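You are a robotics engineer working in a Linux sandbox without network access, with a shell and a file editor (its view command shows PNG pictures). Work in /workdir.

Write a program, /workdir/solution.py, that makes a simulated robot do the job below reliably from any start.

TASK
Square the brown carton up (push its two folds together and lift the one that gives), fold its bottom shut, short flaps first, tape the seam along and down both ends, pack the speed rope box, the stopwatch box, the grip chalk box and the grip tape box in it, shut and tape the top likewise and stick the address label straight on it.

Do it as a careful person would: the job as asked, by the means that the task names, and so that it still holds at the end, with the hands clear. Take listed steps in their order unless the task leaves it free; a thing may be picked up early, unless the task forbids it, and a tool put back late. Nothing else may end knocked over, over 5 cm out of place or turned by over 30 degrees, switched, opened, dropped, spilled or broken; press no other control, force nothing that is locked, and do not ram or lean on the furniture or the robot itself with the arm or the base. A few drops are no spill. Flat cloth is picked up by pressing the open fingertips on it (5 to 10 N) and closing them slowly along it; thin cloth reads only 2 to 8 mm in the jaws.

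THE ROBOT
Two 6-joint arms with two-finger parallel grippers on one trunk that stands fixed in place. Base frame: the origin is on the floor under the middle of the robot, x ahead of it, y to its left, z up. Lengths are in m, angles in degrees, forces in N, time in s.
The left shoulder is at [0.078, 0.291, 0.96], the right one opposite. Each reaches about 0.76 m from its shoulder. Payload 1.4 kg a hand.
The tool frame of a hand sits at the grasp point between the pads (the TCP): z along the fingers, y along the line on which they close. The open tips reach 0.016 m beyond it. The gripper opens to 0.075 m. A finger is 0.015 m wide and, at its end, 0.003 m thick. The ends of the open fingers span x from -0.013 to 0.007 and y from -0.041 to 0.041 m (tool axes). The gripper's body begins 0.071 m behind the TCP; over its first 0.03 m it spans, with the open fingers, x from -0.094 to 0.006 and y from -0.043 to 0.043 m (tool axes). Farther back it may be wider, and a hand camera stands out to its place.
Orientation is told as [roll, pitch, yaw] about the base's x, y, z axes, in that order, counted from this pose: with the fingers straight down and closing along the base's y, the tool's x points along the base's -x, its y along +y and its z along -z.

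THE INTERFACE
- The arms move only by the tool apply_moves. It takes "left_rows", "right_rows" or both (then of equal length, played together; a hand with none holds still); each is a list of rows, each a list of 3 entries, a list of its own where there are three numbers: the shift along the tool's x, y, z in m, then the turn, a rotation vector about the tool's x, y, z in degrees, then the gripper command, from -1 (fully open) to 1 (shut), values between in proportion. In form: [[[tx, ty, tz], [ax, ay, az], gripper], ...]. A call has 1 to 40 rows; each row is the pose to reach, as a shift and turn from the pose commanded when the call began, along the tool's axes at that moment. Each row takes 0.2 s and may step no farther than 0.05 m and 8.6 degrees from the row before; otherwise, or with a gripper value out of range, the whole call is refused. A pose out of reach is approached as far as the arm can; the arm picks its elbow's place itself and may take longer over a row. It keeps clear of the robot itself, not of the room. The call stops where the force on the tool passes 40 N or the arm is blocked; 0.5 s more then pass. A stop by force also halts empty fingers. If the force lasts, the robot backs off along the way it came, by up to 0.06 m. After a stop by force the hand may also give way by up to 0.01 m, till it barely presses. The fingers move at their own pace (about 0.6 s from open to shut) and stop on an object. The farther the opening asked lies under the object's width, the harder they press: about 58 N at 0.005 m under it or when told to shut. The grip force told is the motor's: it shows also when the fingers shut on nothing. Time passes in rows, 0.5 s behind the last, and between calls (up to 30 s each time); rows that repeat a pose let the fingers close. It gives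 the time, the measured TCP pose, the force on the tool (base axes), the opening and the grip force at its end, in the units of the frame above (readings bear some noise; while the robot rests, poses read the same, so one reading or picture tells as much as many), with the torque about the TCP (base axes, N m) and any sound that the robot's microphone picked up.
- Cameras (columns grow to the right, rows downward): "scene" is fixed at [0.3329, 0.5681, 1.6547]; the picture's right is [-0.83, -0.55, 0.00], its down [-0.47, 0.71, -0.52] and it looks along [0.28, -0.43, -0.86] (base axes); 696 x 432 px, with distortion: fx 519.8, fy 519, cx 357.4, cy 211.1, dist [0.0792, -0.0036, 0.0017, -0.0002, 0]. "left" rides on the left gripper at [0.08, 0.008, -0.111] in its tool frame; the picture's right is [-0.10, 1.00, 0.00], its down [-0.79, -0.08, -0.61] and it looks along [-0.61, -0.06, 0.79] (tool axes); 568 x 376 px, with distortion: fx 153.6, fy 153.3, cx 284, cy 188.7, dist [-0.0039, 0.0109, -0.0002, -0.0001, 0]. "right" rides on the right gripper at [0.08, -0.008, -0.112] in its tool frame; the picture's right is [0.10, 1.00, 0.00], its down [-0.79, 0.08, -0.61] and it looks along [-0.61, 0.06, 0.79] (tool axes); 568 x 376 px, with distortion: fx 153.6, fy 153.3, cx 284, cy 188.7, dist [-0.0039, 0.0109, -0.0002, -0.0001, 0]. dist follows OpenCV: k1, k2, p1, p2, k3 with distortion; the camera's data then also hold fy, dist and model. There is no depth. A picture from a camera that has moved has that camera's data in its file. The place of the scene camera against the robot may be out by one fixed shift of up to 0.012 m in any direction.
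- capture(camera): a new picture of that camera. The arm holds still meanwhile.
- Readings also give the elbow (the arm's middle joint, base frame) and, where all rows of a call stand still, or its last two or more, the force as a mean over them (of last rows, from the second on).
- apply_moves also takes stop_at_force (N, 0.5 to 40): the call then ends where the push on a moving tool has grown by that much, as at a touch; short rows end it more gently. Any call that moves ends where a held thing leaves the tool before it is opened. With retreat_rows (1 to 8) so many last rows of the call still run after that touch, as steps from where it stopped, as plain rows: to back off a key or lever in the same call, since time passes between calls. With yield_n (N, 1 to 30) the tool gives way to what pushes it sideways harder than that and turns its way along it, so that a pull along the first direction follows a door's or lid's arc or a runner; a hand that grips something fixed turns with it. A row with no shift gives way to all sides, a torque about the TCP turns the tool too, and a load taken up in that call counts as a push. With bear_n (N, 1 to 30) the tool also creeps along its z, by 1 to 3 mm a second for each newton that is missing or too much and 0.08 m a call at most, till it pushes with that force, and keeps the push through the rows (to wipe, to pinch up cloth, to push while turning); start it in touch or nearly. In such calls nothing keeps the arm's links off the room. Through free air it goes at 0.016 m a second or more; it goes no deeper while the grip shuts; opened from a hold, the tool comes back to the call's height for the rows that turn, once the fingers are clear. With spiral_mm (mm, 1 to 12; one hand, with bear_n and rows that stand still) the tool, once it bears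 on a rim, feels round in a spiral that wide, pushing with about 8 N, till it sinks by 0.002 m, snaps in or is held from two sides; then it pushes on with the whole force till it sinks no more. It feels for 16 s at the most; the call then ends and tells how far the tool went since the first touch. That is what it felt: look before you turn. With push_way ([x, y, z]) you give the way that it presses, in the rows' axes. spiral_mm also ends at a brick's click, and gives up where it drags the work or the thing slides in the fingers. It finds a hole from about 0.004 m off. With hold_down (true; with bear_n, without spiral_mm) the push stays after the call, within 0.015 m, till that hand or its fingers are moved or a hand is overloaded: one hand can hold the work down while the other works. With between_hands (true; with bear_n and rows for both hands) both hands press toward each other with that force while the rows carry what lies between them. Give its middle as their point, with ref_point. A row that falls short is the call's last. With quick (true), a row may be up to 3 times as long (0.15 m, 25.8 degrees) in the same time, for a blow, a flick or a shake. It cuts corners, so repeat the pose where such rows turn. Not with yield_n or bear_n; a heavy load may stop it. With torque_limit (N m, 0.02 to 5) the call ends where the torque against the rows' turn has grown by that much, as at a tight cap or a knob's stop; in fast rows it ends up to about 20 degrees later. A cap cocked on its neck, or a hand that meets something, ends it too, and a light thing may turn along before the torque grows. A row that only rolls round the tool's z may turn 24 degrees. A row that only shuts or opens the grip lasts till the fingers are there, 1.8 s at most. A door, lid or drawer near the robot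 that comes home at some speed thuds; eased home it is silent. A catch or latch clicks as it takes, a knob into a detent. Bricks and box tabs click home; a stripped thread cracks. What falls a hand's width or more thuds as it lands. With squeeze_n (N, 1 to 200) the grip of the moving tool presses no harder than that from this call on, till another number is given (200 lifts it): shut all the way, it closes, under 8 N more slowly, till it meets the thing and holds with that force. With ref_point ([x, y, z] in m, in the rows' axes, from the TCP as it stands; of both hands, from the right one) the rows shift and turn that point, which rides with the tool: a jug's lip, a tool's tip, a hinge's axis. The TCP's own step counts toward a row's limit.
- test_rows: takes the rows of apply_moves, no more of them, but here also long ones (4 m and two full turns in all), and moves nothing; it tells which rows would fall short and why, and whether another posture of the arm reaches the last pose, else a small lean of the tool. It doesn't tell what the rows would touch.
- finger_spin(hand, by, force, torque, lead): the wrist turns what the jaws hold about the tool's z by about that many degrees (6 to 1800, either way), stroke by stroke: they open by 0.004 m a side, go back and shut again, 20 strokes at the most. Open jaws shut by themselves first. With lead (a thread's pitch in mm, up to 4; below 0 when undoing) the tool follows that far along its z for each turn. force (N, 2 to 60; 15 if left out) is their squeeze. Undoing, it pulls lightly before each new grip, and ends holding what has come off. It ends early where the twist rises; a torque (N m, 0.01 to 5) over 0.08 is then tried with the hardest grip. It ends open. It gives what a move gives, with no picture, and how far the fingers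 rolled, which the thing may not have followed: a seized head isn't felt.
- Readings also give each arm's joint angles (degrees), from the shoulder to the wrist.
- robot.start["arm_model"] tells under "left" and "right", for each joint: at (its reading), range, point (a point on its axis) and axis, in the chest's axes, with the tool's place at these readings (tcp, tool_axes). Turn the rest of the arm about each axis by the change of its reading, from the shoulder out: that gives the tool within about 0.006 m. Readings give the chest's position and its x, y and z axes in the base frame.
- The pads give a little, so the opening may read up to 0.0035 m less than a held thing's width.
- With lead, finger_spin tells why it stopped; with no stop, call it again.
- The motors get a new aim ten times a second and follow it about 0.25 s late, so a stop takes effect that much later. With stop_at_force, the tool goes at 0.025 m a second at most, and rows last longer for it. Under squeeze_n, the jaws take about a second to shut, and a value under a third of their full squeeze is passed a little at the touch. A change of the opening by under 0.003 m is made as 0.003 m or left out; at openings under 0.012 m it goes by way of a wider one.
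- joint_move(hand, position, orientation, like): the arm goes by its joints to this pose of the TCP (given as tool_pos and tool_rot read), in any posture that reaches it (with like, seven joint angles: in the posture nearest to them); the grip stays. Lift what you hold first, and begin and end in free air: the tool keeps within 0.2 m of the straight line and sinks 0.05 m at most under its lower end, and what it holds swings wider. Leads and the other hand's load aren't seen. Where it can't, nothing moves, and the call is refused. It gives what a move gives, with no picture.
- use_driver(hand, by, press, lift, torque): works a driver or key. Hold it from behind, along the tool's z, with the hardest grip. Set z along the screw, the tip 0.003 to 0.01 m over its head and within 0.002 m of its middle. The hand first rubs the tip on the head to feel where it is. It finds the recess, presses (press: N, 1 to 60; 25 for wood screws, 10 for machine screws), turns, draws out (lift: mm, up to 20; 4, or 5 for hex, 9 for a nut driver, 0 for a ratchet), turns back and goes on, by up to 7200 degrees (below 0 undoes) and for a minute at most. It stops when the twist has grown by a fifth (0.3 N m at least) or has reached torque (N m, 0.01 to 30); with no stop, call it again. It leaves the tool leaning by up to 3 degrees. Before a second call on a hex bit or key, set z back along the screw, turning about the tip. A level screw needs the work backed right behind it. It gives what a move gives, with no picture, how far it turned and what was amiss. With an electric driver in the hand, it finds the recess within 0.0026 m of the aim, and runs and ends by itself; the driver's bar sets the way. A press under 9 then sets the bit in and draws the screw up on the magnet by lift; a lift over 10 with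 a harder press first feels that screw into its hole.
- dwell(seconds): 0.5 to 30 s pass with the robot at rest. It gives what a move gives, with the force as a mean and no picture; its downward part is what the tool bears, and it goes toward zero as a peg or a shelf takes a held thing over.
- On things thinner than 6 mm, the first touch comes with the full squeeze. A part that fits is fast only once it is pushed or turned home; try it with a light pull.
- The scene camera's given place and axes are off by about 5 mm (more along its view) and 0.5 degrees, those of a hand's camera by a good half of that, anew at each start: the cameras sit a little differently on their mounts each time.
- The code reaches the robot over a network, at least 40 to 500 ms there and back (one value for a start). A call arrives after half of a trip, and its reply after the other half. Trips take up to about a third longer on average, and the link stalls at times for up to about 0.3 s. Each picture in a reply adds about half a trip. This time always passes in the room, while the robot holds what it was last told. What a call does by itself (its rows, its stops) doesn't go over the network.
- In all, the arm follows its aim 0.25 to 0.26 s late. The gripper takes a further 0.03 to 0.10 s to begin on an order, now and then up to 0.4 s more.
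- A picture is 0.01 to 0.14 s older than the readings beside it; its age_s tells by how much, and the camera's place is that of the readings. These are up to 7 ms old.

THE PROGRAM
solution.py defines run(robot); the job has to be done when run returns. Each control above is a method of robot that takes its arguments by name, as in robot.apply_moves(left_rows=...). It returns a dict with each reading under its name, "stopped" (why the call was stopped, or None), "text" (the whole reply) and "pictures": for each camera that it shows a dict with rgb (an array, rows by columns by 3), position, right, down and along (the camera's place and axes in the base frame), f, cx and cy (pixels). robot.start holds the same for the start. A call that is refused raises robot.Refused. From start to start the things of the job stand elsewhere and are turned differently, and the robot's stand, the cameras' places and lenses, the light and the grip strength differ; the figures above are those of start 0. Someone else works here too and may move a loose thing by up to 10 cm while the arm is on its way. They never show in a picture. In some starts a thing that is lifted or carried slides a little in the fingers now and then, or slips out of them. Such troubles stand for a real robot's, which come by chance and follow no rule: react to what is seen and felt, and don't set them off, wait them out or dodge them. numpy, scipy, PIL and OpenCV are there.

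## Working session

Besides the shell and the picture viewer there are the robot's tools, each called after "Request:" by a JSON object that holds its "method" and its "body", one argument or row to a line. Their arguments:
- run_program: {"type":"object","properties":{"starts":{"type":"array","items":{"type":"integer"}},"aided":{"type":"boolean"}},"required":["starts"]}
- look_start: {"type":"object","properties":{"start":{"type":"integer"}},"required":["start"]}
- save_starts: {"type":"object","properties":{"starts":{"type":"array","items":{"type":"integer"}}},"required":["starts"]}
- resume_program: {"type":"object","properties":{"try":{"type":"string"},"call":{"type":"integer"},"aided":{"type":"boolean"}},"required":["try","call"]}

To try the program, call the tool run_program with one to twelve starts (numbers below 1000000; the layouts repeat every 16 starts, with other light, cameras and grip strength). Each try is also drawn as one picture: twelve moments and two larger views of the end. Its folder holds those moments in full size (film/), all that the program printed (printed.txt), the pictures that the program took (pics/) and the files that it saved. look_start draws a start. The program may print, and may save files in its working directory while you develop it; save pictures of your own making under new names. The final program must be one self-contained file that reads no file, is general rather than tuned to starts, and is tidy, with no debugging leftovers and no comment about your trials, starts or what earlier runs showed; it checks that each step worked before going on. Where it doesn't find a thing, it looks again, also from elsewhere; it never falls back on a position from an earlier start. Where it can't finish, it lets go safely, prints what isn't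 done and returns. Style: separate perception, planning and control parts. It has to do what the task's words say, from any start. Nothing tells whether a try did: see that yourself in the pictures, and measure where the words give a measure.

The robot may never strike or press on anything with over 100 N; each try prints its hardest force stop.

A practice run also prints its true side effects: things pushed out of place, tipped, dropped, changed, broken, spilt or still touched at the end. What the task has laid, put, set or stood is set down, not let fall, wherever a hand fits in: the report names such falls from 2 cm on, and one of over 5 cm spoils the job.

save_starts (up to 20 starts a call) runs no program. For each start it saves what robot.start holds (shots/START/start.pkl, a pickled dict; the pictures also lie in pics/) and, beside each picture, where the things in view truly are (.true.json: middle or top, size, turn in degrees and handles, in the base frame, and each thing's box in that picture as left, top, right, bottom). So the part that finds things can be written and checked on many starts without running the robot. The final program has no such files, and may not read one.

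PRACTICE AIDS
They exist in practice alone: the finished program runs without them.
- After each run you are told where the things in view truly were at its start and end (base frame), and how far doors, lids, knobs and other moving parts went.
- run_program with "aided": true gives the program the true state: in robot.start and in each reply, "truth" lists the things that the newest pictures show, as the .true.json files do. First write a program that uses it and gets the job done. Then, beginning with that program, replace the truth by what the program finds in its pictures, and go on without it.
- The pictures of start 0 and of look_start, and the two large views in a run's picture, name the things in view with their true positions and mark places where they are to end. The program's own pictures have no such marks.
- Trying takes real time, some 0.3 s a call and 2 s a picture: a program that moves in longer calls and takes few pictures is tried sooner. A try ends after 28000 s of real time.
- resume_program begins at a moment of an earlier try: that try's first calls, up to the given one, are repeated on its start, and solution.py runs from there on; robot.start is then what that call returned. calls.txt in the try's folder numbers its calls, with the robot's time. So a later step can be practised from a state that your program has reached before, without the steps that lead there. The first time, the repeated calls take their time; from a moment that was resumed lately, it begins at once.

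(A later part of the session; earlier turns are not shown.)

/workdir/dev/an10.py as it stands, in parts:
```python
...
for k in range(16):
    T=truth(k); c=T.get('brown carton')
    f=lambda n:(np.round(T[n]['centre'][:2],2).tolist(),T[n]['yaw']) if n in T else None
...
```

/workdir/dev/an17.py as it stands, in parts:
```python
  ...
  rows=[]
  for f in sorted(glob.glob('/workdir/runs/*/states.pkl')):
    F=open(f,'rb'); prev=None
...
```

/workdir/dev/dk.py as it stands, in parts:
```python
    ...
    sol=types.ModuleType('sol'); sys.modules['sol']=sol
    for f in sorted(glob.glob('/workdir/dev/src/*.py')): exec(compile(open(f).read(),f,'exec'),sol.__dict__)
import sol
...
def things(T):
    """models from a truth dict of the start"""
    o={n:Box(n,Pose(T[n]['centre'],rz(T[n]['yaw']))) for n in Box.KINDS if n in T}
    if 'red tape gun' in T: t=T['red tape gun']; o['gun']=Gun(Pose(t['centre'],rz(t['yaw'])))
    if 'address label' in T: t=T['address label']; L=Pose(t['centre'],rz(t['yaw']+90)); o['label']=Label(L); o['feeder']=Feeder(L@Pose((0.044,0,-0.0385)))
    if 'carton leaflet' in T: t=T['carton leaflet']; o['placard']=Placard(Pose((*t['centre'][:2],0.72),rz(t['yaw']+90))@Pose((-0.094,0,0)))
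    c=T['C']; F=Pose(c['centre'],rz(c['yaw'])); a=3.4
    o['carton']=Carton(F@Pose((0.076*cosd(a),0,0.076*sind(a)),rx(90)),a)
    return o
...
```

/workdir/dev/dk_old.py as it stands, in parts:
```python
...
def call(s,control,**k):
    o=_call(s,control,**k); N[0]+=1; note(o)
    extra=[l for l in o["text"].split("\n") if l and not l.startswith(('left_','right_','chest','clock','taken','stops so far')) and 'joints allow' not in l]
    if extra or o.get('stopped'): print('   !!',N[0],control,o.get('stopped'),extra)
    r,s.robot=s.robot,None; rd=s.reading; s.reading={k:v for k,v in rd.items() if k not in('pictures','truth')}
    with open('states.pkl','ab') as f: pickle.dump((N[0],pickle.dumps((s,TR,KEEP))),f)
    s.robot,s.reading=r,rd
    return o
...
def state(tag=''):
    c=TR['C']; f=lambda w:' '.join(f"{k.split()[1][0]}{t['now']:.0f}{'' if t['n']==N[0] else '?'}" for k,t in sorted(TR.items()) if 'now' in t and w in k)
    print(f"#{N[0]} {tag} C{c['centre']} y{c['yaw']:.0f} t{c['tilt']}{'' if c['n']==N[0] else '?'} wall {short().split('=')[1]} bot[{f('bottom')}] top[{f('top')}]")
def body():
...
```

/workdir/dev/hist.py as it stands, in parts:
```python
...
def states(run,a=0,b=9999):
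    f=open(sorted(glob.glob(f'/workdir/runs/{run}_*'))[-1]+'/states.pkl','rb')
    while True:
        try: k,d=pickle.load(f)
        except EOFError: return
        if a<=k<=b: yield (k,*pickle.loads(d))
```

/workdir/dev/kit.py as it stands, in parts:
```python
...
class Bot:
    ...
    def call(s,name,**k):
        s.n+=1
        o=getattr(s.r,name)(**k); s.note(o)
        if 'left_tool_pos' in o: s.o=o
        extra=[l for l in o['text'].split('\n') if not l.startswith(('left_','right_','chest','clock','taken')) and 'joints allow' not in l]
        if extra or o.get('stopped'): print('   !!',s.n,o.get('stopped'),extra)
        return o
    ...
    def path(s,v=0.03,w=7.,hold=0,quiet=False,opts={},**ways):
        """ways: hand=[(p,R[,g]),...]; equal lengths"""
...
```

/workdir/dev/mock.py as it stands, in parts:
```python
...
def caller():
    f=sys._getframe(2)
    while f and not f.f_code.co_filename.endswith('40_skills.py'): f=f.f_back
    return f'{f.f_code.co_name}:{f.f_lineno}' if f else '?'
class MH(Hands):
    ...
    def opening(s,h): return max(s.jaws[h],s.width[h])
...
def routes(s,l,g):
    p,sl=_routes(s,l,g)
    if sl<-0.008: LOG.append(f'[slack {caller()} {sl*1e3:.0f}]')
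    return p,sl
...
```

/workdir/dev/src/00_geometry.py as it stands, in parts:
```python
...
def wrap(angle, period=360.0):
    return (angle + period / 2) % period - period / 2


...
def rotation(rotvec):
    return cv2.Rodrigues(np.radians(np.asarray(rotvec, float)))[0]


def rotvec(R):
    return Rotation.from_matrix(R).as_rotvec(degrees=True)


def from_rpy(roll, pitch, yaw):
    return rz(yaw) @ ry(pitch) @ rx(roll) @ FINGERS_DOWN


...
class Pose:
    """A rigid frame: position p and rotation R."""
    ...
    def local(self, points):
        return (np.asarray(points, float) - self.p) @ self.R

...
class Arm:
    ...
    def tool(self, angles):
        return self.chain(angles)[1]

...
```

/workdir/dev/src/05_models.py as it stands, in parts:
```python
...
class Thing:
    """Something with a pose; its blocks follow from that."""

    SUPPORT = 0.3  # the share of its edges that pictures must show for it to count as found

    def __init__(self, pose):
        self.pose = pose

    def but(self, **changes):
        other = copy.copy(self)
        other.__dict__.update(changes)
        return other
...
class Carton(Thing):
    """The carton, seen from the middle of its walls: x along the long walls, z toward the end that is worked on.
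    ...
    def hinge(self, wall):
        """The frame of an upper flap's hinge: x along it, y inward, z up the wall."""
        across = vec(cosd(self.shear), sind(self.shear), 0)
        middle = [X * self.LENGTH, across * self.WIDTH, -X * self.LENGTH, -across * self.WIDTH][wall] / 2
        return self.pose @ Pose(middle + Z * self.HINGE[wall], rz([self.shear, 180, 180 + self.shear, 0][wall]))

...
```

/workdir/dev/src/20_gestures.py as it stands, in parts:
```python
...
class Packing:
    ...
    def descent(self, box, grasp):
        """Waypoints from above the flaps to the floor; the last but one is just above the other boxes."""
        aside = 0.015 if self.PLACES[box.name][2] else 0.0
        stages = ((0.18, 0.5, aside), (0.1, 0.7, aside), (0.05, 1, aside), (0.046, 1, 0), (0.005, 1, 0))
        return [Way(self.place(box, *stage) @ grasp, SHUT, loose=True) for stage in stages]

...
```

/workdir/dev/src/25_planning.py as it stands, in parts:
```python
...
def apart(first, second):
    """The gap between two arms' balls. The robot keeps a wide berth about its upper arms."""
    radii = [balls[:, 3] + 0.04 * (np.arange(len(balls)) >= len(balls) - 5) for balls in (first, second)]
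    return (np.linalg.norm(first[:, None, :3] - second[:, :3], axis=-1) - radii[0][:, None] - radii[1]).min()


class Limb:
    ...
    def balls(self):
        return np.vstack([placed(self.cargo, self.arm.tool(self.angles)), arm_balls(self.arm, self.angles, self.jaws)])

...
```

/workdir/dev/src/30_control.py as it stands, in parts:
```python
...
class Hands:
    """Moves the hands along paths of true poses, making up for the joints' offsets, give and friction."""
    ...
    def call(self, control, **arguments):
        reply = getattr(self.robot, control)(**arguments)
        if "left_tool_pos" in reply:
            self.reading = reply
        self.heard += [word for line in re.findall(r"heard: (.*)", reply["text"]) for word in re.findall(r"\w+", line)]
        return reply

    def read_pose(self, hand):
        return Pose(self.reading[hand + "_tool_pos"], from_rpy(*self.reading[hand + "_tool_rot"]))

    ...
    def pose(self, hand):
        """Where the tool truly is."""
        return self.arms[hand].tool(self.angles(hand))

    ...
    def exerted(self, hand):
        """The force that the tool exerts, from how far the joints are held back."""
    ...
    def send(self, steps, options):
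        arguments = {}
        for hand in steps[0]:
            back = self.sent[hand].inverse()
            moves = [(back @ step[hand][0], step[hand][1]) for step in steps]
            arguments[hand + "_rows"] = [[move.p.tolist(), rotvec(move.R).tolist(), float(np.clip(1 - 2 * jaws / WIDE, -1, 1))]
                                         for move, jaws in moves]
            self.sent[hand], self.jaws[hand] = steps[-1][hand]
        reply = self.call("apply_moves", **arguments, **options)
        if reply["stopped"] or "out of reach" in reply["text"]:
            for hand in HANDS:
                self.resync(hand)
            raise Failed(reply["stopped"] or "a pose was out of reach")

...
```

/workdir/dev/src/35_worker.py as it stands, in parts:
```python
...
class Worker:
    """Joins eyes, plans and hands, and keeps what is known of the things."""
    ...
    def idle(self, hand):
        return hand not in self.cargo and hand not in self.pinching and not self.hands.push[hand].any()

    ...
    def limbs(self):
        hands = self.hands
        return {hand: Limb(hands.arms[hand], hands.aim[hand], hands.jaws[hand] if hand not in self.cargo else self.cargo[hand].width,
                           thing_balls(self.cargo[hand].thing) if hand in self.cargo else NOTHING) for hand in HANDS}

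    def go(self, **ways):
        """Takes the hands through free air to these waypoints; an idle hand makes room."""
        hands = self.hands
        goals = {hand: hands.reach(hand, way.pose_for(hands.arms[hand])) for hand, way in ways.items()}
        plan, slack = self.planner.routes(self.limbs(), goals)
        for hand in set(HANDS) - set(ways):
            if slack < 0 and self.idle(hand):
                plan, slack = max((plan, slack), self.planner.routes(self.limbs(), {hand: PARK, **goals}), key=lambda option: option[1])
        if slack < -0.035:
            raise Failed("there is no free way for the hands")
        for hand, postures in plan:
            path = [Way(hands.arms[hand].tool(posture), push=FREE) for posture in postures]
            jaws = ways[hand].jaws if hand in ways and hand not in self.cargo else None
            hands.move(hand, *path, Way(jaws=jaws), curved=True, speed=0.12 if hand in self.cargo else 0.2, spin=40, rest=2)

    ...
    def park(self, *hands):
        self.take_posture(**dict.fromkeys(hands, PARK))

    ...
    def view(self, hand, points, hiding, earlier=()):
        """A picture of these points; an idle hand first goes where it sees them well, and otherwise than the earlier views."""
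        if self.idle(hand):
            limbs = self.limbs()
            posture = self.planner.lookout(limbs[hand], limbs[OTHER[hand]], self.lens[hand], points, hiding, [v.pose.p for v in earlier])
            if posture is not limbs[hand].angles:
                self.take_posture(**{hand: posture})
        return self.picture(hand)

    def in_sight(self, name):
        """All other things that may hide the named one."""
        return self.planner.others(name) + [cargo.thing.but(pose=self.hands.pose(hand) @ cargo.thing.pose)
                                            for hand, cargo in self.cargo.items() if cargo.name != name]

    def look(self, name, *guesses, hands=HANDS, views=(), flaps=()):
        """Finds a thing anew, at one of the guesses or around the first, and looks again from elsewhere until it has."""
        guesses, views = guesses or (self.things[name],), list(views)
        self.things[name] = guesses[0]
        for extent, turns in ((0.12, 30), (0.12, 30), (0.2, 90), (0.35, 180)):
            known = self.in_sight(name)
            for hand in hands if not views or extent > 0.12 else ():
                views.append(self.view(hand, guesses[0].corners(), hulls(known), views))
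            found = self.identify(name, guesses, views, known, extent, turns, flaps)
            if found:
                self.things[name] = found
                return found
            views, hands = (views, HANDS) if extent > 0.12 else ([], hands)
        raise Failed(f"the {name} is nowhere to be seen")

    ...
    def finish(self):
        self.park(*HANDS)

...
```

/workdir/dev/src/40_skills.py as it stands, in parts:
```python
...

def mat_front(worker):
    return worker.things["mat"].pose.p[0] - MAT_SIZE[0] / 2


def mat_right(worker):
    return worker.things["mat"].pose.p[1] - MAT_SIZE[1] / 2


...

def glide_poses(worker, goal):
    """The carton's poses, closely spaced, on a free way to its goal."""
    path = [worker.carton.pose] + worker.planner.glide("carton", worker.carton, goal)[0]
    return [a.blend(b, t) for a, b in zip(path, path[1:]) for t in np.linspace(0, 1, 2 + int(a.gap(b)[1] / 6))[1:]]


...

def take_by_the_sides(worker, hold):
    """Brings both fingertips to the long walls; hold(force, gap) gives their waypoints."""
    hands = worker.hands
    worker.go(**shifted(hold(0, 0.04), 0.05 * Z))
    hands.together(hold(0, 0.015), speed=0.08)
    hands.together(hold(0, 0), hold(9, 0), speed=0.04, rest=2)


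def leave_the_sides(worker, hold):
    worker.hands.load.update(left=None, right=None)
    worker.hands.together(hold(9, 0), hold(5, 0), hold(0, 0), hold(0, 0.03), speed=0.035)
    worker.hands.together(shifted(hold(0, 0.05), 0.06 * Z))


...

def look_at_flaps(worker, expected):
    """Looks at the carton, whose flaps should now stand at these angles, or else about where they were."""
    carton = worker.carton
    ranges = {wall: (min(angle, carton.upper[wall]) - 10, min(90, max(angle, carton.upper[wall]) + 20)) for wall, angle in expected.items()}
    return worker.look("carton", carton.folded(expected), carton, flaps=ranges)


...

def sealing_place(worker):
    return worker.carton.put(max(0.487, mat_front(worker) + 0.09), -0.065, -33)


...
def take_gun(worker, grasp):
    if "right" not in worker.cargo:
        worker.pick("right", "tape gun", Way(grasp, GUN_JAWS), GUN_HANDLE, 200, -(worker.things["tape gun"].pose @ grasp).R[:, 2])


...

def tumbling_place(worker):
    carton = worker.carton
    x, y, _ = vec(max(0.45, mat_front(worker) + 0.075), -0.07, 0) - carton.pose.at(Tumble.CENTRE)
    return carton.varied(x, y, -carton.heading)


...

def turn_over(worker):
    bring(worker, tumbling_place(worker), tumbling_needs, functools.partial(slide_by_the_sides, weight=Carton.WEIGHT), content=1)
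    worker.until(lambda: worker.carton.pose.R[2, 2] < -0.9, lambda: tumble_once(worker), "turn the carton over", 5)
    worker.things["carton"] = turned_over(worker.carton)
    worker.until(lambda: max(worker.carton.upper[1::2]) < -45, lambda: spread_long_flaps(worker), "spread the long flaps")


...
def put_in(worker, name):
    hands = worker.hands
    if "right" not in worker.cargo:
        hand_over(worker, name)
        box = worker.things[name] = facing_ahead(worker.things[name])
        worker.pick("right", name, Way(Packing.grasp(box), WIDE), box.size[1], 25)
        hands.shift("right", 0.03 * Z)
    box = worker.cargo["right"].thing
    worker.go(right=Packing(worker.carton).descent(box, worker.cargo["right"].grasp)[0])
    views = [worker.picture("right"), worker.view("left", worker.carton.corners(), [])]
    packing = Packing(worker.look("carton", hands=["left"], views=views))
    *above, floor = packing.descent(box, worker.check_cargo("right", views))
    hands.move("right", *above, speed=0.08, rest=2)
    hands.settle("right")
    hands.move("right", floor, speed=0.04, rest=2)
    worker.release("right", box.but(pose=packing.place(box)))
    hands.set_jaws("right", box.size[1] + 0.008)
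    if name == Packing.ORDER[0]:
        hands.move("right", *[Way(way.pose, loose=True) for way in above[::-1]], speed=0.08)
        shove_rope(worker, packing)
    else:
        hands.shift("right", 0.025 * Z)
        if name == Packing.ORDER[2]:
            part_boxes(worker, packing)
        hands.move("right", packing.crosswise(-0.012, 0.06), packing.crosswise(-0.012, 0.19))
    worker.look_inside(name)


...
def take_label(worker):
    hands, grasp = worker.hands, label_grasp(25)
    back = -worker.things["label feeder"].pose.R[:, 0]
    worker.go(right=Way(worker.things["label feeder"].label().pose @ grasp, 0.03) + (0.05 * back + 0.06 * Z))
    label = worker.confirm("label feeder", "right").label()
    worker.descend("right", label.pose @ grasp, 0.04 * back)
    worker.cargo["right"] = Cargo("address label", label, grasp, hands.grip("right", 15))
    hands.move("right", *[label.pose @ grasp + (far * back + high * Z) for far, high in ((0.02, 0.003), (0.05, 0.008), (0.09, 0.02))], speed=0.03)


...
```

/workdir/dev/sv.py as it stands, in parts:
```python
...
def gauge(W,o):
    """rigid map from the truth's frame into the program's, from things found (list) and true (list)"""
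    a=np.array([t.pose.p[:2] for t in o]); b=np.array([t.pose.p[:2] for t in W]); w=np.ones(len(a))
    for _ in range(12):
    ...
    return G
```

```bash
cd /workdir/dev; cat > hooks.py <<'E'
"""tracing, checkpoints and truth for real runs. solution.py: from hooks import *; def run(robot): full(robot)"""
import sys,zlib,inspect,traceback; sys.path.insert(0,'/workdir/dev')
from dk import *
from sv import gauge
from scipy.optimize import least_squares
class S: n=0; TR={}; G=Pose(FREE); top=False; depth=0; w=None; aid=False; log=None; looks=0; verbose=False
def say(*a):
    if S.log is None: S.log=open('trace.txt','a')
    print(*a,file=S.log,flush=True)
def note(o):
    for t in o.get('truth',[]): S.TR[t['name'].replace('brown carton','C')]=dict(t,n=S.n)
_call=Hands.call
def call(s,control,**k):
    try: o=_call(s,control,**k)
    except s.robot.Refused as e: S.n+=1; say('   !! REFUSED',S.n,control,e); raise
    S.n+=1; note(o)
    extra=[l for l in o["text"].split("\n") if l and not l.startswith(('left_','right_','chest','clock','taken','stops so far')) and 'joints allow' not in l]
    if extra or o.get('stopped'): say('   !!',S.n,control,o.get('stopped'),str(extra)[:300])
    if control=='apply_moves':
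        f=sys._getframe(1)
        while f and not f.f_code.co_filename.endswith('40_skills.py'): f=f.f_back
        who=f'{f.f_code.co_name}:{f.f_lineno}' if f else '?'
        with open('moves.txt','a') as g:
            print(S.n,f"{s.reading['clock']:.0f}s",who,*[f"{h[0]} lag{np.round(s.lag(h)*1e3).astype(int)} F{np.round(s.exerted(h)).astype(int)} w{s.opening(h)*1e3:.1f}" for h in HANDS if h+'_rows' in k],brief(),file=g)
    return o
Hands.call=call
def fresh(): return {k:t for k,t in S.TR.items() if t['n']==S.n}
def brief():
    T=fresh(); c=T.get('C')
    return '| '+(f"{c['centre']} y{c['yaw']:.0f} t{c['tilt']} " if c else '')+' '.join(f"{''.join(w[0] for w in k.split()[1:])}={t['now']:.0f}" for k,t in sorted(T.items()) if 'now' in t and (('top' in k)==S.top or k=='C left wall'))
WALL={'right':0,'back':1,'left':2,'front':3}
def true_carton(est,T,G,top):
    if top: est=Carton(est.pose@Pose(FREE,ry(180)),180-est.shear)
    fl=[(WALL[k.split()[1]],1 if 'bottom' in k else -1,t) for k,t in T.items() if k.startswith('C ') and k.endswith('flap')]
    if len(fl)<2: return None
    sh=[t['now'] if 'back' not in k else 180-t['now'] for k,t in T.items() if k.startswith('C ') and k.endswith('wall')]
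    shear=max(3.4,np.mean(sh)) if sh else est.shear
    def res(x,R0):
        c=Carton(Pose(est.pose.p+x[:3],rotation(x[3:]*500)@R0),shear); r=[]
        for w,e,t in fl:
            h=c.hinge(w); r+=[*(h.at(Z*c.HINGE[w]*(e-1))-G.at(t['pivot'])),*(0.05*(-e*h.R[:,0]-G.R@t['axis']))]
        return r
    best=min(((least_squares(res,np.zeros(6),args=(R0,)),R0) for R0 in (est.pose.R,rx(90)@est.pose.R,ry(90)@est.pose.R)),key=lambda a:a[0].cost); x,R0=best[0].x,best[1]
    up=[np.nan]*4; lo=[np.nan]*4
    for w,e,t in fl: (up if e>0 else lo)[w]=t['now']
    c=Carton(Pose(est.pose.p+x[:3],rotation(x[3:]*500)@R0),shear,up,lo)
    if top: m=lambda a:[a[2],a[1],a[0],a[3]]; c=Carton(c.pose@Pose(FREE,ry(180)),180-shear,m(lo),m(up))
    return c.but(res=np.sqrt(2*best[0].cost/len(fl)))
def true_thing(name,est,T,G,top):
    if name=='carton': return true_carton(est,T,G,top)
    t=T.get({'tape gun':'red tape gun','label feeder':'address label'}.get(name,name))
    if t is None: return None
    P=G@Pose(t['centre'],rz(t['yaw']))
    if name=='label feeder': P=P@Pose(FREE,rz(90))@Pose((0.044,0,-0.0385))
    if name=='address label': P=P@Pose(FREE,rz(90))
    if name in Box.KINDS or name=='address label':
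        if abs(wrap(P.yaw-est.pose.yaw))>90: P=P@Pose(FREE,rz(180))
    return est.but(pose=P,tilt=t['tilt'])
def tell(t):
    s=f"({t.pose.p[0]:.3f},{t.pose.p[1]:.3f},{t.pose.p[2]:.3f}) y{t.pose.yaw:.0f}"
    if isinstance(t,Carton): s+=f" zz{t.pose.R[2,2]:.1f} sh{t.shear:.0f} up["+' '.join(f'{a:.0f}' for a in t.upper)+']'
    return s
def compare(f,t):
    if t is None: return 'no truth'
    d=(f.pose.p-t.pose.p)*1e3; r=rotvec(f.pose.R@t.pose.R.T); s=f"ERR {d[0]:.0f},{d[1]:.0f},{d[2]:.0f} y{r[2]:.1f} t{np.hypot(*r[:2]):.0f}"
    if isinstance(f,Carton): s+=f" sh{f.shear-t.shear:.0f} up["+' '.join(f'{a-b:.0f}' for a,b in zip(f.upper,t.upper))+']'
    elif t.tilt: s+=f' TILT {t.tilt}'
    return s
def dump(kind,*a):
    os.makedirs('looks',exist_ok=True)
    def strip(o):
        if isinstance(o,View): o=copy.copy(o); o.cache={}
        return [strip(x) for x in o] if type(o) is list else o
    open(f'looks/{S.n:04}_{kind}.pkl','wb').write(zlib.compress(pickle.dumps(([strip(x) for x in a],fresh_all(),S.G,S.top)),1))
def fresh_all(): return {k:t for k,t in S.TR.items() if t['n']>=S.moved}
S.moved=0
_send=Hands.send
def send(s,*a):
    try: return _send(s,*a)
    finally:
        if any(s.push[h].any() for h in HANDS) or S.w and (S.w.cargo or S.w.pinching): S.moved=S.n
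Hands.send=send
def load(f): return pickle.loads(zlib.decompress(open(f,'rb').read()))
_identify=Worker.identify
def identify(w,name,guesses,views,*a):
    t0=time.process_time(); f=_identify(w,name,guesses,views,*a); dump('id',name,list(guesses),views,*a)
    T=fresh_all(); t=true_thing(name,f or guesses[0],T,S.G,S.top)
    say(' '*S.depth+f"  ~{S.n} {name} {len(views)}v",'NOT FOUND' if f is None else f"{tell(f)} sup{f.support:.2f} {compare(f,t)}",f'{time.process_time()-t0:.1f}s','' if f or not t else 'true '+tell(t))
    if S.aid and t is not None:
        g=f or guesses[0]
        if name=='carton': t=t.but(upper=tuple(b if np.isnan(a) else min(a,90) for a,b in zip(t.upper,g.upper)),lower=g.lower,pose=g.put(*t.pose.p[:2],g.pose.yaw-rotvec(g.pose.R@t.pose.R.T)[2]).pose)
        return t
    return f
Worker.identify=identify
_cargo=Worker.check_cargo
def check_cargo(w,hand,views):
    c=w.cargo[hand]; tool=w.hands.pose(hand); before=c.thing; dump('cargo',c.name,c.thing,tool,views,w.in_sight(c.name))
    try: return _cargo(w,hand,views)
    finally:
        t=fresh_all().get({'tape gun':'red tape gun'}.get(c.name,c.name)); d=c.thing.pose.p-before.pose.p
        say(' '*S.depth+f"  ~{S.n} cargo {c.name} moved {np.round(d*1e3)} {np.round(rotvec(c.thing.pose.R@before.pose.R.T))} sup{getattr(c.thing,'support',0):.2f}",
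            '' if not t else f"ERR(tool) {np.round((c.thing.pose.p-tool.local(S.G.at(t['centre'])))*1e3)} tilt {t['tilt']} mine {math.degrees(math.acos(np.clip((tool@c.thing.pose).R[2,2],-1,1))):.0f}")
Worker.check_cargo=check_cargo
_stock=Worker.stock
def stock(w,views):
    dump('stock',views,w.hands.arms); _stock(w,views)
    pickle.dump(w.lens,open('lens.pkl','wb')); W=w.things
    if 'C' in S.TR:
        o=things(S.TR); o['tape gun']=o.get('gun'); o['label feeder']=o.get('feeder'); N_=[n for n in ['carton','tape gun',*Box.KINDS] if W.get(n) and o.get(n)]
        S.G=gauge([W[n] for n in N_],[o[n] for n in N_])
        for n,f in W.items(): say('   ',n,f and tell(f),compare(f,true_thing(n,f,S.TR,S.G,False)) if f and o.get(n) else '')
Worker.stock=stock
def checkpoint(w,name):
    H=w.hands; keep=H.robot,H.reading,w.lens; H.robot=None; H.reading={k:v for k,v in H.reading.items() if k not in('pictures','truth')}; w.lens=None
    with open('states.pkl','ab') as f: pickle.dump((S.n,name,pickle.dumps((w,S.TR,S.G,S.top,S.moved))),f)
    H.robot,H.reading,w.lens=keep
def traced(f,name):
    @functools.wraps(f)
    def g(w,*a,**k):
        checkpoint(w,name); say(' '*S.depth+f"{S.n} {w.hands.reading['clock']:.0f}s {name}",*[x if isinstance(x,(str,int)) else tell(x) for x in a if isinstance(x,(str,int,Thing))]); S.depth+=1
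        try: return f(w,*a,**k)
        except Failed as e: say(' '*S.depth+f'{S.n} FAILED in {name}: {e}'); raise
        finally: S.depth-=1
    return g
QUIET={'mat_front','mat_right','glide_poses','box_at','look_at_flaps','sealing_place','tumbling_place','take_by_the_sides','leave_the_sides','bring'}
for n,f in list(sol.__dict__.items()):
    if inspect.isfunction(f) and f.__code__.co_filename.endswith('40_skills.py') and f.__code__.co_varnames[:1]==('worker',) and n not in QUIET and not n.endswith('_needs'):
        sol.__dict__[n]=globals()[n]=traced(f,n)
for n in ('recover','finish','survey'): setattr(Worker,n,traced(getattr(Worker,n),n))
sol.STEPS=tuple((a,getattr(sol,f.__name__,None) or getattr(Worker,f.__name__)) for a,f in sol.STEPS)
_turned=sol.turn_over
def _print(*a): say('   PRINT',*a)
sol.print=lambda *a:(print(*a),_print(*a))
_to=sol.turned_over
def _turned_over(c):
    if sys._getframe(1).f_code.co_name=='turn_over': S.top=True
    return _to(c)
sol.turned_over=_turned_over
def restore(run,n,name=None):
    d=sorted(glob.glob(f'/workdir/runs/{run}*'))[-1]; f=open(d+'/states.pkl','rb')
    while True:
        k,nm,b=pickle.load(f)
        if k==n and name in(None,nm): break
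    w,S.TR,S.G,S.top,S.moved=pickle.loads(b); S.n=n; S.w=w; w.lens=pickle.load(open(d+'/lens.pkl','rb'))
    return w
def resume(robot,run,n,name=None):
    w=restore(run,n,name); H=w.hands; H.robot=robot; pickle.dump(w.lens,open('lens.pkl','wb'))
    if 'left_tool_pos' in robot.start:
        gap=max(H.read_pose(h).gap(Pose(robot.start[h+'_tool_pos'],from_rpy(*robot.start[h+'_tool_rot'])))[0] for h in HANDS)
        assert gap<0.004,f'wrong call {gap}'
    return w
def steps(w,first=0,last=99,before=None):
    try:
        if before: before()
        for what,step in sol.STEPS[first:last]: step(w)
        print('DONE')
    except (Failed,w.hands.robot.Refused) as e: sol.print('STOPPED',e); return
    except Exception: say(traceback.format_exc()); raise
    if last>=len(sol.STEPS): w.finish()
    else: checkpoint(w,'end'); say(S.n,'end')
def begin(robot):
    note(robot.start); S.w=Worker(robot); return S.w
def full(robot,last=99): steps(begin(robot),0,last)
E
python - <<'E'
p='src/35_worker.py'; s=open(p).read()
old=s[s.index("        plan, slack = self.planner.routes(self.limbs(), goals)\n"):s.index("        if slack < -0.035:")]
new='''        limbs = self.limbs()
        plan, slack = self.planner.routes(limbs, goals)
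        for hand in set(HANDS) - set(ways):
            crowded = apart(limbs[hand].balls(), limbs[OTHER[hand]].at(goals[OTHER[hand]]).balls()) < 0.06
            if (slack < 0 or crowded) and self.idle(hand) and abs(limbs[hand].angles - PARK).max() > 1:
                roomy = self.planner.routes(limbs, {hand: PARK, **goals})
                plan, slack = roomy if roomy[1] > min(slack, 0) - 0.005 else (plan, slack)
'''
s=s.replace(old,new); open(p,'w').write(s)
p='src/40_skills.py'; s=open(p).read()
s=s.replace('''    *above, floor = packing.descent(box, worker.check_cargo("right", views))
''','''    *above, floor = packing.descent(box, worker.check_cargo("right", views))
    worker.park("left")
''')
open(p,'w').write(s)
E
cat > ../solution.py <<'E'
import sys; sys.path.insert(0,'/workdir/dev')
from hooks import *
def run(robot): full(robot)
E
python -c "import hooks"
```

```text
(no output)
```

Request:
{"method": "run_program", "body": {
  "starts": [3],
  "aided": true
}}

```text
start 3: the program crashed; ended at 80 s after 40 calls; force stops 0; side effects: none; picture: runs/080_start3/film.png
truly, at the start (base frame, m): brown carton middle [0.482, -0.024, 0.724], turned -102.0 degrees; speed rope box middle [0.516, 0.324, 0.738], turned 65.0 degrees; brown carton inside top [0.441, -0.016, 0.8], turned -102.0 degrees; stopwatch box middle [0.387, 0.178, 0.735], turned 100.0 degrees; grip chalk box middle [0.701, -0.032, 0.738], turned -16.0 degrees; grip tape box middle [0.638, 0.22, 0.737], turned 117.0 degrees; address label middle [0.746, -0.263, 0.795], turned -77.0 degrees; brown carton back bottom flap middle [0.367, -0.153, 0.733], turned to 0.0 degrees (shut 90.0, open 0.0); brown carton left bottom flap middle [0.406, 0.017, 0.73],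 turned to 0.0 degrees (shut 90.0, open 0.0); brown carton back wall middle [0.451, -0.171, 0.733], turned to 178.0 degrees (shut 90.0, open 0.0); brown carton front bottom flap middle [0.397, -0.007, 0.724], turned to 0.0 degrees (shut 90.0, open 0.0); brown carton left wall middle [0.487, 0.0, 0.73], turned to 2.0 degrees (shut 90.0, open 0.0); brown carton back top flap middle [0.536, -0.189, 0.733], turned to 0.0 degrees (shut 90.0, open 0.0); brown carton left top flap middle [0.568, -0.016, 0.73], turned to 0.0 degrees (shut 90.0, open 0.0); brown carton front top flap middle [0.567, -0.042, 0.724], turned to 0.0 degrees (shut 90.0, open 0.0); red tape gun middle [0.51, -0.42, 0.749], turned 1.0 degrees
truly, at the end (base frame, m): brown carton middle [0.482, -0.024, 0.724], turned -102.0 degrees; speed rope box middle [0.516, 0.324, 0.738], turned 65.0 degrees; brown carton inside top [0.441, -0.016, 0.8], turned -102.0 degrees; stopwatch box middle [0.387, 0.178, 0.735], turned 100.0 degrees; grip chalk box middle [0.701, -0.032, 0.738], turned -16.0 degrees; grip tape box middle [0.638, 0.22, 0.737], turned 117.0 degrees; address label middle [0.746, -0.263, 0.795], turned -77.0 degrees; brown carton left wall middle [0.487, 0.0, 0.73], turned to 2.0 degrees (shut 90.0, open 0.0); brown carton right wall middle [0.446, -0.196, 0.726], turned to 2.0 degrees (shut 90.0, open 0.0); brown carton left bottom flap middle [0.406, 0.017, 0.73], turned to 0.0 degrees (shut 90.0, open 0.0); brown carton left top flap middle [0.568, -0.016, 0.73], turned to 0.0 degrees (shut 90.0, open 0.0); brown carton back wall middle [0.451, -0.171, 0.733], turned to 178.0 degrees (shut 90.0, open 0.0); brown carton right bottom flap middle [0.366, -0.179, 0.726], turned to -0.0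 degrees (shut 90.0, open 0.0); brown carton right top flap middle [0.527, -0.212, 0.726], turned to -0.0 degrees (shut 90.0, open 0.0); brown carton front bottom flap middle [0.397, -0.007, 0.724], turned to 0.0 degrees (shut 90.0, open 0.0); red tape gun middle [0.51, -0.42, 0.749], turned 1.0 degrees
truly, parts that move: brown carton back bottom flap turns from 90 (shut) to 0 (open) degrees: 0 at the start, 0 to 0 on the way, 0 at the end; brown carton left bottom flap turns from 90 (shut) to 0 (open) degrees: 0 at the start, 0 to 0 on the way, 0 at the end; brown carton back wall turns from 90 (shut) to 0 (open) degrees: 178 at the start, 178 to 178 on the way, 178 at the end; brown carton front bottom flap turns from 90 (shut) to 0 (open) degrees: 0 at the start, 0 to 0 on the way, 0 at the end; brown carton left wall turns from 90 (shut) to 0 (open) degrees: 2 at the start, 2 to 2 on the way, 2 at the end; brown carton back top flap turns from 90 (shut) to 0 (open) degrees: 0 at the start, 0 to 0 on the way, 0 at the end; brown carton left top flap turns from 90 (shut) to 0 (open) degrees: 0 at the start, 0 to 0 on the way, 0 at the end; brown carton front top flap turns from 90 (shut) to 0 (open) degrees: 0 at the start, 0 to 0 on the way, 0 at the end
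Traceback (most recent call last):
  File "solution.py", line 3, in run
    def run(robot): full(robot)
                    ~~~~^^^^^^^
  File "/workdir/dev/hooks.py", line 163, in full
    def full(robot,last=99): steps(begin(robot),0,last)
                             ~~~~~^^^^^^^^^^^^^^^^^^^^^
  File "/workdir/dev/hooks.py", line 155, in steps
    for what,step in sol.STEPS[first:last]: step(w)
                                            ~~~~^^^
  File "/workdir/dev/hooks.py", line 121, in g
    try: return f(w,*a,**k)
                ~^^^^^^^^^^
  File "/workdir/dev/src/40_skills.py", line 172, in square_up
    worker.until(lambda: worker.carton.stands(), act, "square the carton up", 6)
    ~~~~~~~~~~~~^^^^^^^^^^^^^^^^^^^^^^^^^^^^^^^^^^^^^^^^^^^^^^^^^^^^^^^^^^^^^^^^
  File "/workdir/dev/src/35_worker.py", line 47, in until
    act()
    ~~~^^
  File "/workdir/dev/src/40_skills.py", line 170, in act
    (push_folds_together if worker.carton.shear < 68 else stand_on_its_head)(worker)
    ~~~~~~~~~~~~~~~~~~~~~~~~~~~~~~~~~~~~~~~~~~~~~~~~~~~~~~~~~~~~~~~~~~~~~~~~^^^^^^^^
  File "/workdir/dev/hooks.py", line 121, in g
    try: return f(w,*a,**k)
                ~^^^^^^^^^^
  File "/workdir/dev/src/40_skills.py", line 124, in push_folds_together
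    carton = worker.confirm("carton", *HANDS)
  File "/workdir/dev/src/35_worker.py", line 170, in confirm
    found = self.look(name, hands=hands, views=[self.picture(hand) for hand in hands])
  File "/workdir/dev/src/35_worker.py", line 156, in look
    found = self.identify(name, guesses, views, known, extent, turns, flaps)
  File "/workdir/dev/hooks.py", line 86, in identify
    t0=time.process_time(); f=_identify(w,name,guesses,views,*a); dump('id',name,list(guesses),views,*a)
                              ~~~~~~~~~^^^^^^^^^^^^^^^^^^^^^^^^^
  File "/workdir/dev/src/35_worker.py", line 165, in identify
    return fit_carton(found, views, known, flaps) if found and name == "carton" else found
           ~~~~~~~~~~^^^^^^^^^^^^^^^^^^^^^^^^^^^^
  File "/workdir/dev/src/12_tracking.py", line 31, in fit_carton
    for wall, (low, high) in flaps.items():
                             ^^^^^^^^^^^
AttributeError: 'tuple' object has no attribute 'items'
```

```bash
cd /workdir/dev; sed -i 's/hands=HANDS, views=(), flaps=()):/hands=HANDS, views=(), flaps=None):/; s/return fit_carton(found, views, known, flaps) if/return fit_carton(found, views, known, flaps or {}) if/' src/35_worker.py; cat ../runs/080_start3/trace.txt; cat ../runs/080_start3/moves.txt | cut -c1-150 | tail -8
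cat > r.sh <<'E'
#!/bin/bash
# r.sh run call first_step [last_step] [name] [before-code]
cat > /workdir/solution.py <<F
import sys; sys.path.insert(0,'/workdir/dev')
from hooks import *
def run(robot):
    w=resume(robot,'$1',$2,${5:-None}); S.aid=${AID:-False}
    def before():
        ${6:-pass}
    steps(w,$3,${4:-99},before)
F
E
chmod +x r.sh; ./r.sh 080 36 1
```

```text
0 0s survey
    carton (0.472,-0.097,0.729) y-101 zz0.0 sh3 up[0 0 0 0] ERR -1,-0,0 y0.0 t1 sh0 up[0 0 0 0]
    mat (0.490,-0.069,0.721) y0 
    tape gun (0.517,-0.419,0.749) y1 ERR 0,-1,0 y-0.1 t0
    label feeder (0.794,-0.251,0.756) y12 ERR -1,-1,-0 y-0.7 t0
    speed rope box (0.520,0.326,0.738) y65 ERR -0,0,0 y-0.0 t0
    grip chalk box (0.707,-0.030,0.738) y164 ERR 0,-0,0 y-0.2 t0
    grip tape box (0.643,0.222,0.737) y117 ERR 0,-0,0 y-0.4 t0
    stopwatch box (0.392,0.179,0.734) y100 ERR 0,0,-1 y0.1 t0 TILT 1
    placard (0.795,0.120,0.720) y4 
36 52s square_up
 36 52s push_folds_together
Traceback (most recent call last):
  File "/workdir/dev/hooks.py", line 155, in steps
    for what,step in sol.STEPS[first:last]: step(w)
                                            ~~~~^^^
  File "/workdir/dev/hooks.py", line 121, in g
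    try: return f(w,*a,**k)
                ~^^^^^^^^^^
  File "/workdir/dev/src/40_skills.py", line 172, in square_up
    worker.until(lambda: worker.carton.stands(), act, "square the carton up", 6)
    ~~~~~~~~~~~~^^^^^^^^^^^^^^^^^^^^^^^^^^^^^^^^^^^^^^^^^^^^^^^^^^^^^^^^^^^^^^^^
  File "/workdir/dev/src/35_worker.py", line 47, in until
    act()
    ~~~^^
  File "/workdir/dev/src/40_skills.py", line 170, in act
    (push_folds_together if worker.carton.shear < 68 else stand_on_its_head)(worker)
    ~~~~~~~~~~~~~~~~~~~~~~~~~~~~~~~~~~~~~~~~~~~~~~~~~~~~~~~~~~~~~~~~~~~~~~~~^^^^^^^^
  File "/workdir/dev/hooks.py", line 121, in g
    try: return f(w,*a,**k)
                ~^^^^^^^^^^
  File "/workdir/dev/src/40_skills.py", line 124, in push_folds_together
    carton = worker.confirm("carton", *HANDS)
  File "/workdir/dev/src/35_worker.py", line 170, in confirm
    found = self.look(name, hands=hands, views=[self.picture(hand) for hand in hands])
  File "/workdir/dev/src/35_worker.py", line 156, in look
    found = self.identify(name, guesses, views, known, extent, turns, flaps)
  File "/workdir/dev/hooks.py", line 86, in identify
    t0=time.process_time(); f=_identify(w,name,guesses,views,*a); dump('id',name,list(guesses),views,*a)
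                              ~~~~~~~~~^^^^^^^^^^^^^^^^^^^^^^^^^
  File "/workdir/dev/src/35_worker.py", line 165, in identify
    return fit_carton(found, views, known, flaps) if found and name == "carton" else found
           ~~~~~~~~~~^^^^^^^^^^^^^^^^^^^^^^^^^^^^
  File "/workdir/dev/src/12_tracking.py", line 31, in fit_carton
    for wall, (low, high) in flaps.items():
                             ^^^^^^^^^^^
AttributeError: 'tuple' object has no attribute 'items'

19 30s ? l lag[ 3 -2  3] F[0 0 1] w75.0 r lag[2 3 2] F[0 0 0] w75.0 | [0.482, -0.024, 0.724] y-102 t0 bbf=0 bw=178 fbf=0 lbf=0 lw=2
22 34s ? l lag[ 3 -2  2] F[ 0 -1  2] w75.0 r lag[2 1 1] F[1 0 0] w75.0 | [0.482, -0.024, 0.724] y-102 t0 bbf=0 bw=178 lbf=0 lw=2
25 39s ? l lag[ 1 -1 -1] F[ 1 -1  1] w75.0 r lag[-1 -1  2] F[0 0 0] w75.0 | [0.482, -0.024, 0.724] y-102 t0 bbf=0 bw=178
28 43s ? l lag[3 3 2] F[0 0 3] w75.0 r lag[ 2 -4  4] F[0 0 3] w75.0 | [0.482, -0.024, 0.724] y-102 t0 bbf=0 bw=178 rbf=-0 rw=2
31 48s ? l lag[1 0 0] F[ 0  0 -1] w75.0 r lag[ 0 -2  2] F[0 0 3] w75.0 | [0.482, -0.024, 0.724] y-102 t0 bbf=0 bw=178 fbf=0 lbf=0 rbf=-0 rw=2
34 52s ? l lag[-1 -4  3] F[ 0 -1  1] w75.0 r lag[0 6 1] F[0 1 0] w75.0 | [0.482, -0.024, 0.724] y-102 t0 bbf=0 bw=178
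37 75s push_folds_together:123 l lag[1 5 4] F[0 1 1] w0.0 | [0.482, -0.024, 0.724] y-102 t0 bbf=0 bw=178 fbf=0 lbf=0 lw=2
38 79s push_folds_together:123 r lag[ 1 -2  4] F[ 0 -1  2] w0.0 | [0.482, -0.024, 0.724] y-102 t0 bw=178 fbf=0 lbf=0 lw=2 rbf=-0 rw=2
```

Request:
{"method": "resume_program", "body": {
  "try": "080_start3",
  "call": 36,
  "aided": true
}}

```text
start 3: the program ran to its end; ended at 402 s after 161 calls; force stops 0; side effects: none; picture: runs/081_start3/film.png
truly, at the start (base frame, m): brown carton middle [0.482, -0.024, 0.724], turned -102.0 degrees; speed rope box middle [0.516, 0.324, 0.738], turned 65.0 degrees; brown carton inside top [0.441, -0.016, 0.8], turned -102.0 degrees; stopwatch box middle [0.387, 0.178, 0.735], turned 100.0 degrees; grip chalk box middle [0.701, -0.032, 0.738], turned -16.0 degrees; grip tape box middle [0.638, 0.22, 0.737], turned 117.0 degrees; address label middle [0.746, -0.263, 0.795], turned -77.0 degrees; brown carton back bottom flap middle [0.367, -0.153, 0.733], turned to 0.0 degrees (shut 90.0, open 0.0); brown carton left bottom flap middle [0.406, 0.017, 0.73], turned to 0.0 degrees (shut 90.0, open 0.0); brown carton back wall middle [0.451, -0.171, 0.733], turned to 178.0 degrees (shut 90.0, open 0.0); brown carton front bottom flap middle [0.397, -0.007, 0.724], turned to 0.0 degrees (shut 90.0, open 0.0); brown carton left wall middle [0.487, 0.0, 0.73], turned to 2.0 degrees (shut 90.0, open 0.0); brown carton back top flap middle [0.536, -0.189, 0.733], turned to 0.0 degrees (shut 90.0, open 0.0); brown carton left top flap middle [0.568, -0.016, 0.73], turned to 0.0 degrees (shut 90.0, open 0.0); brown carton front top flap middle [0.567, -0.042, 0.724], turned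 to 0.0 degrees (shut 90.0, open 0.0); red tape gun middle [0.51, -0.42, 0.749], turned 1.0 degrees
truly, at the end (base frame, m): brown carton middle [0.371, -0.083, 0.846], turned -90.0 degrees; speed rope box middle [0.516, 0.324, 0.738], turned 65.0 degrees; brown carton inside top [0.448, -0.083, 0.888], turned -90.0 degrees; stopwatch box middle [0.387, 0.178, 0.735], turned 100.0 degrees; grip chalk box middle [0.722, -0.028, 0.738], turned -4.0 degrees; grip tape box middle [0.638, 0.22, 0.737], turned 117.0 degrees; address label middle [0.746, -0.263, 0.795], turned -77.0 degrees; brown carton right bottom flap middle [0.447, -0.19, 0.928], turned to -0.3 degrees (shut 90.0, open 0.0); brown carton left bottom flap middle [0.448, 0.013, 0.928], turned to 1.5 degrees (shut 90.0, open 0.0); brown carton left wall middle [0.448, 0.014, 0.846], turned to 86.1 degrees (shut 90.0, open 0.0); brown carton front bottom flap middle [0.371, -0.083, 0.932], turned to 0.9 degrees (shut 90.0, open 0.0); brown carton back bottom flap middle [0.523, -0.093, 0.932], turned to 1.2 degrees (shut 90.0, open 0.0); brown carton right wall middle [0.447, -0.19, 0.846], turned to 86.1 degrees (shut 90.0, open 0.0); brown carton back wall middle [0.524, -0.093, 0.846], turned to 93.9 degrees (shut 90.0, open 0.0); brown carton left top flap middle [0.448, 0.014, 0.764], turned to 0.0 degrees (shut 90.0, open 0.0); brown carton right top flap middle [0.447, -0.19, 0.764], turned to 0.1 degrees (shut 90.0, open 0.0)
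truly, parts that move: brown carton back bottom flap turns from 90 (shut) to 0 (open) degrees: 0 at the start, -7.9 to 3.3 on the way, 1.2 at the end; brown carton left bottom flap turns from 90 (shut) to 0 (open) degrees: 0 at the start, 0 to 13.6 on the way, 1.5 at the end; brown carton back wall turns from 90 (shut) to 0 (open) degrees: 178 at the start, 45 to 178 on the way, 93.9 at the end; brown carton front bottom flap turns from 90 (shut) to 0 (open) degrees: 0 at the start, 0 to 1.2 on the way, 0.9 at the end; brown carton left wall turns from 90 (shut) to 0 (open) degrees: 2 at the start, 2 to 135 on the way, 86.1 at the end; brown carton back top flap turns from 90 (shut) to 0 (open) degrees: 0 at the start, 0 to 3 on the way, 0.8 at the end; brown carton left top flap turns from 90 (shut) to 0 (open) degrees: 0 at the start, 0 to 0 on the way, 0 at the end; brown carton front top flap turns from 90 (shut) to 0 (open) degrees: 0 at the start, -1.2 to 1 on the way, 0.4 at the end
While trying to square the carton up: the carton is nowhere to be seen
While trying to square the carton up: the fingers did not get hold of the flap
While trying to square the carton up: the fingers did not get hold of the flap
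While trying to square the carton up: the fingers did not get hold of the flap
While trying to fold a short flap: the carton is nowhere to be seen
STOPPED the carton is nowhere to be seen
```

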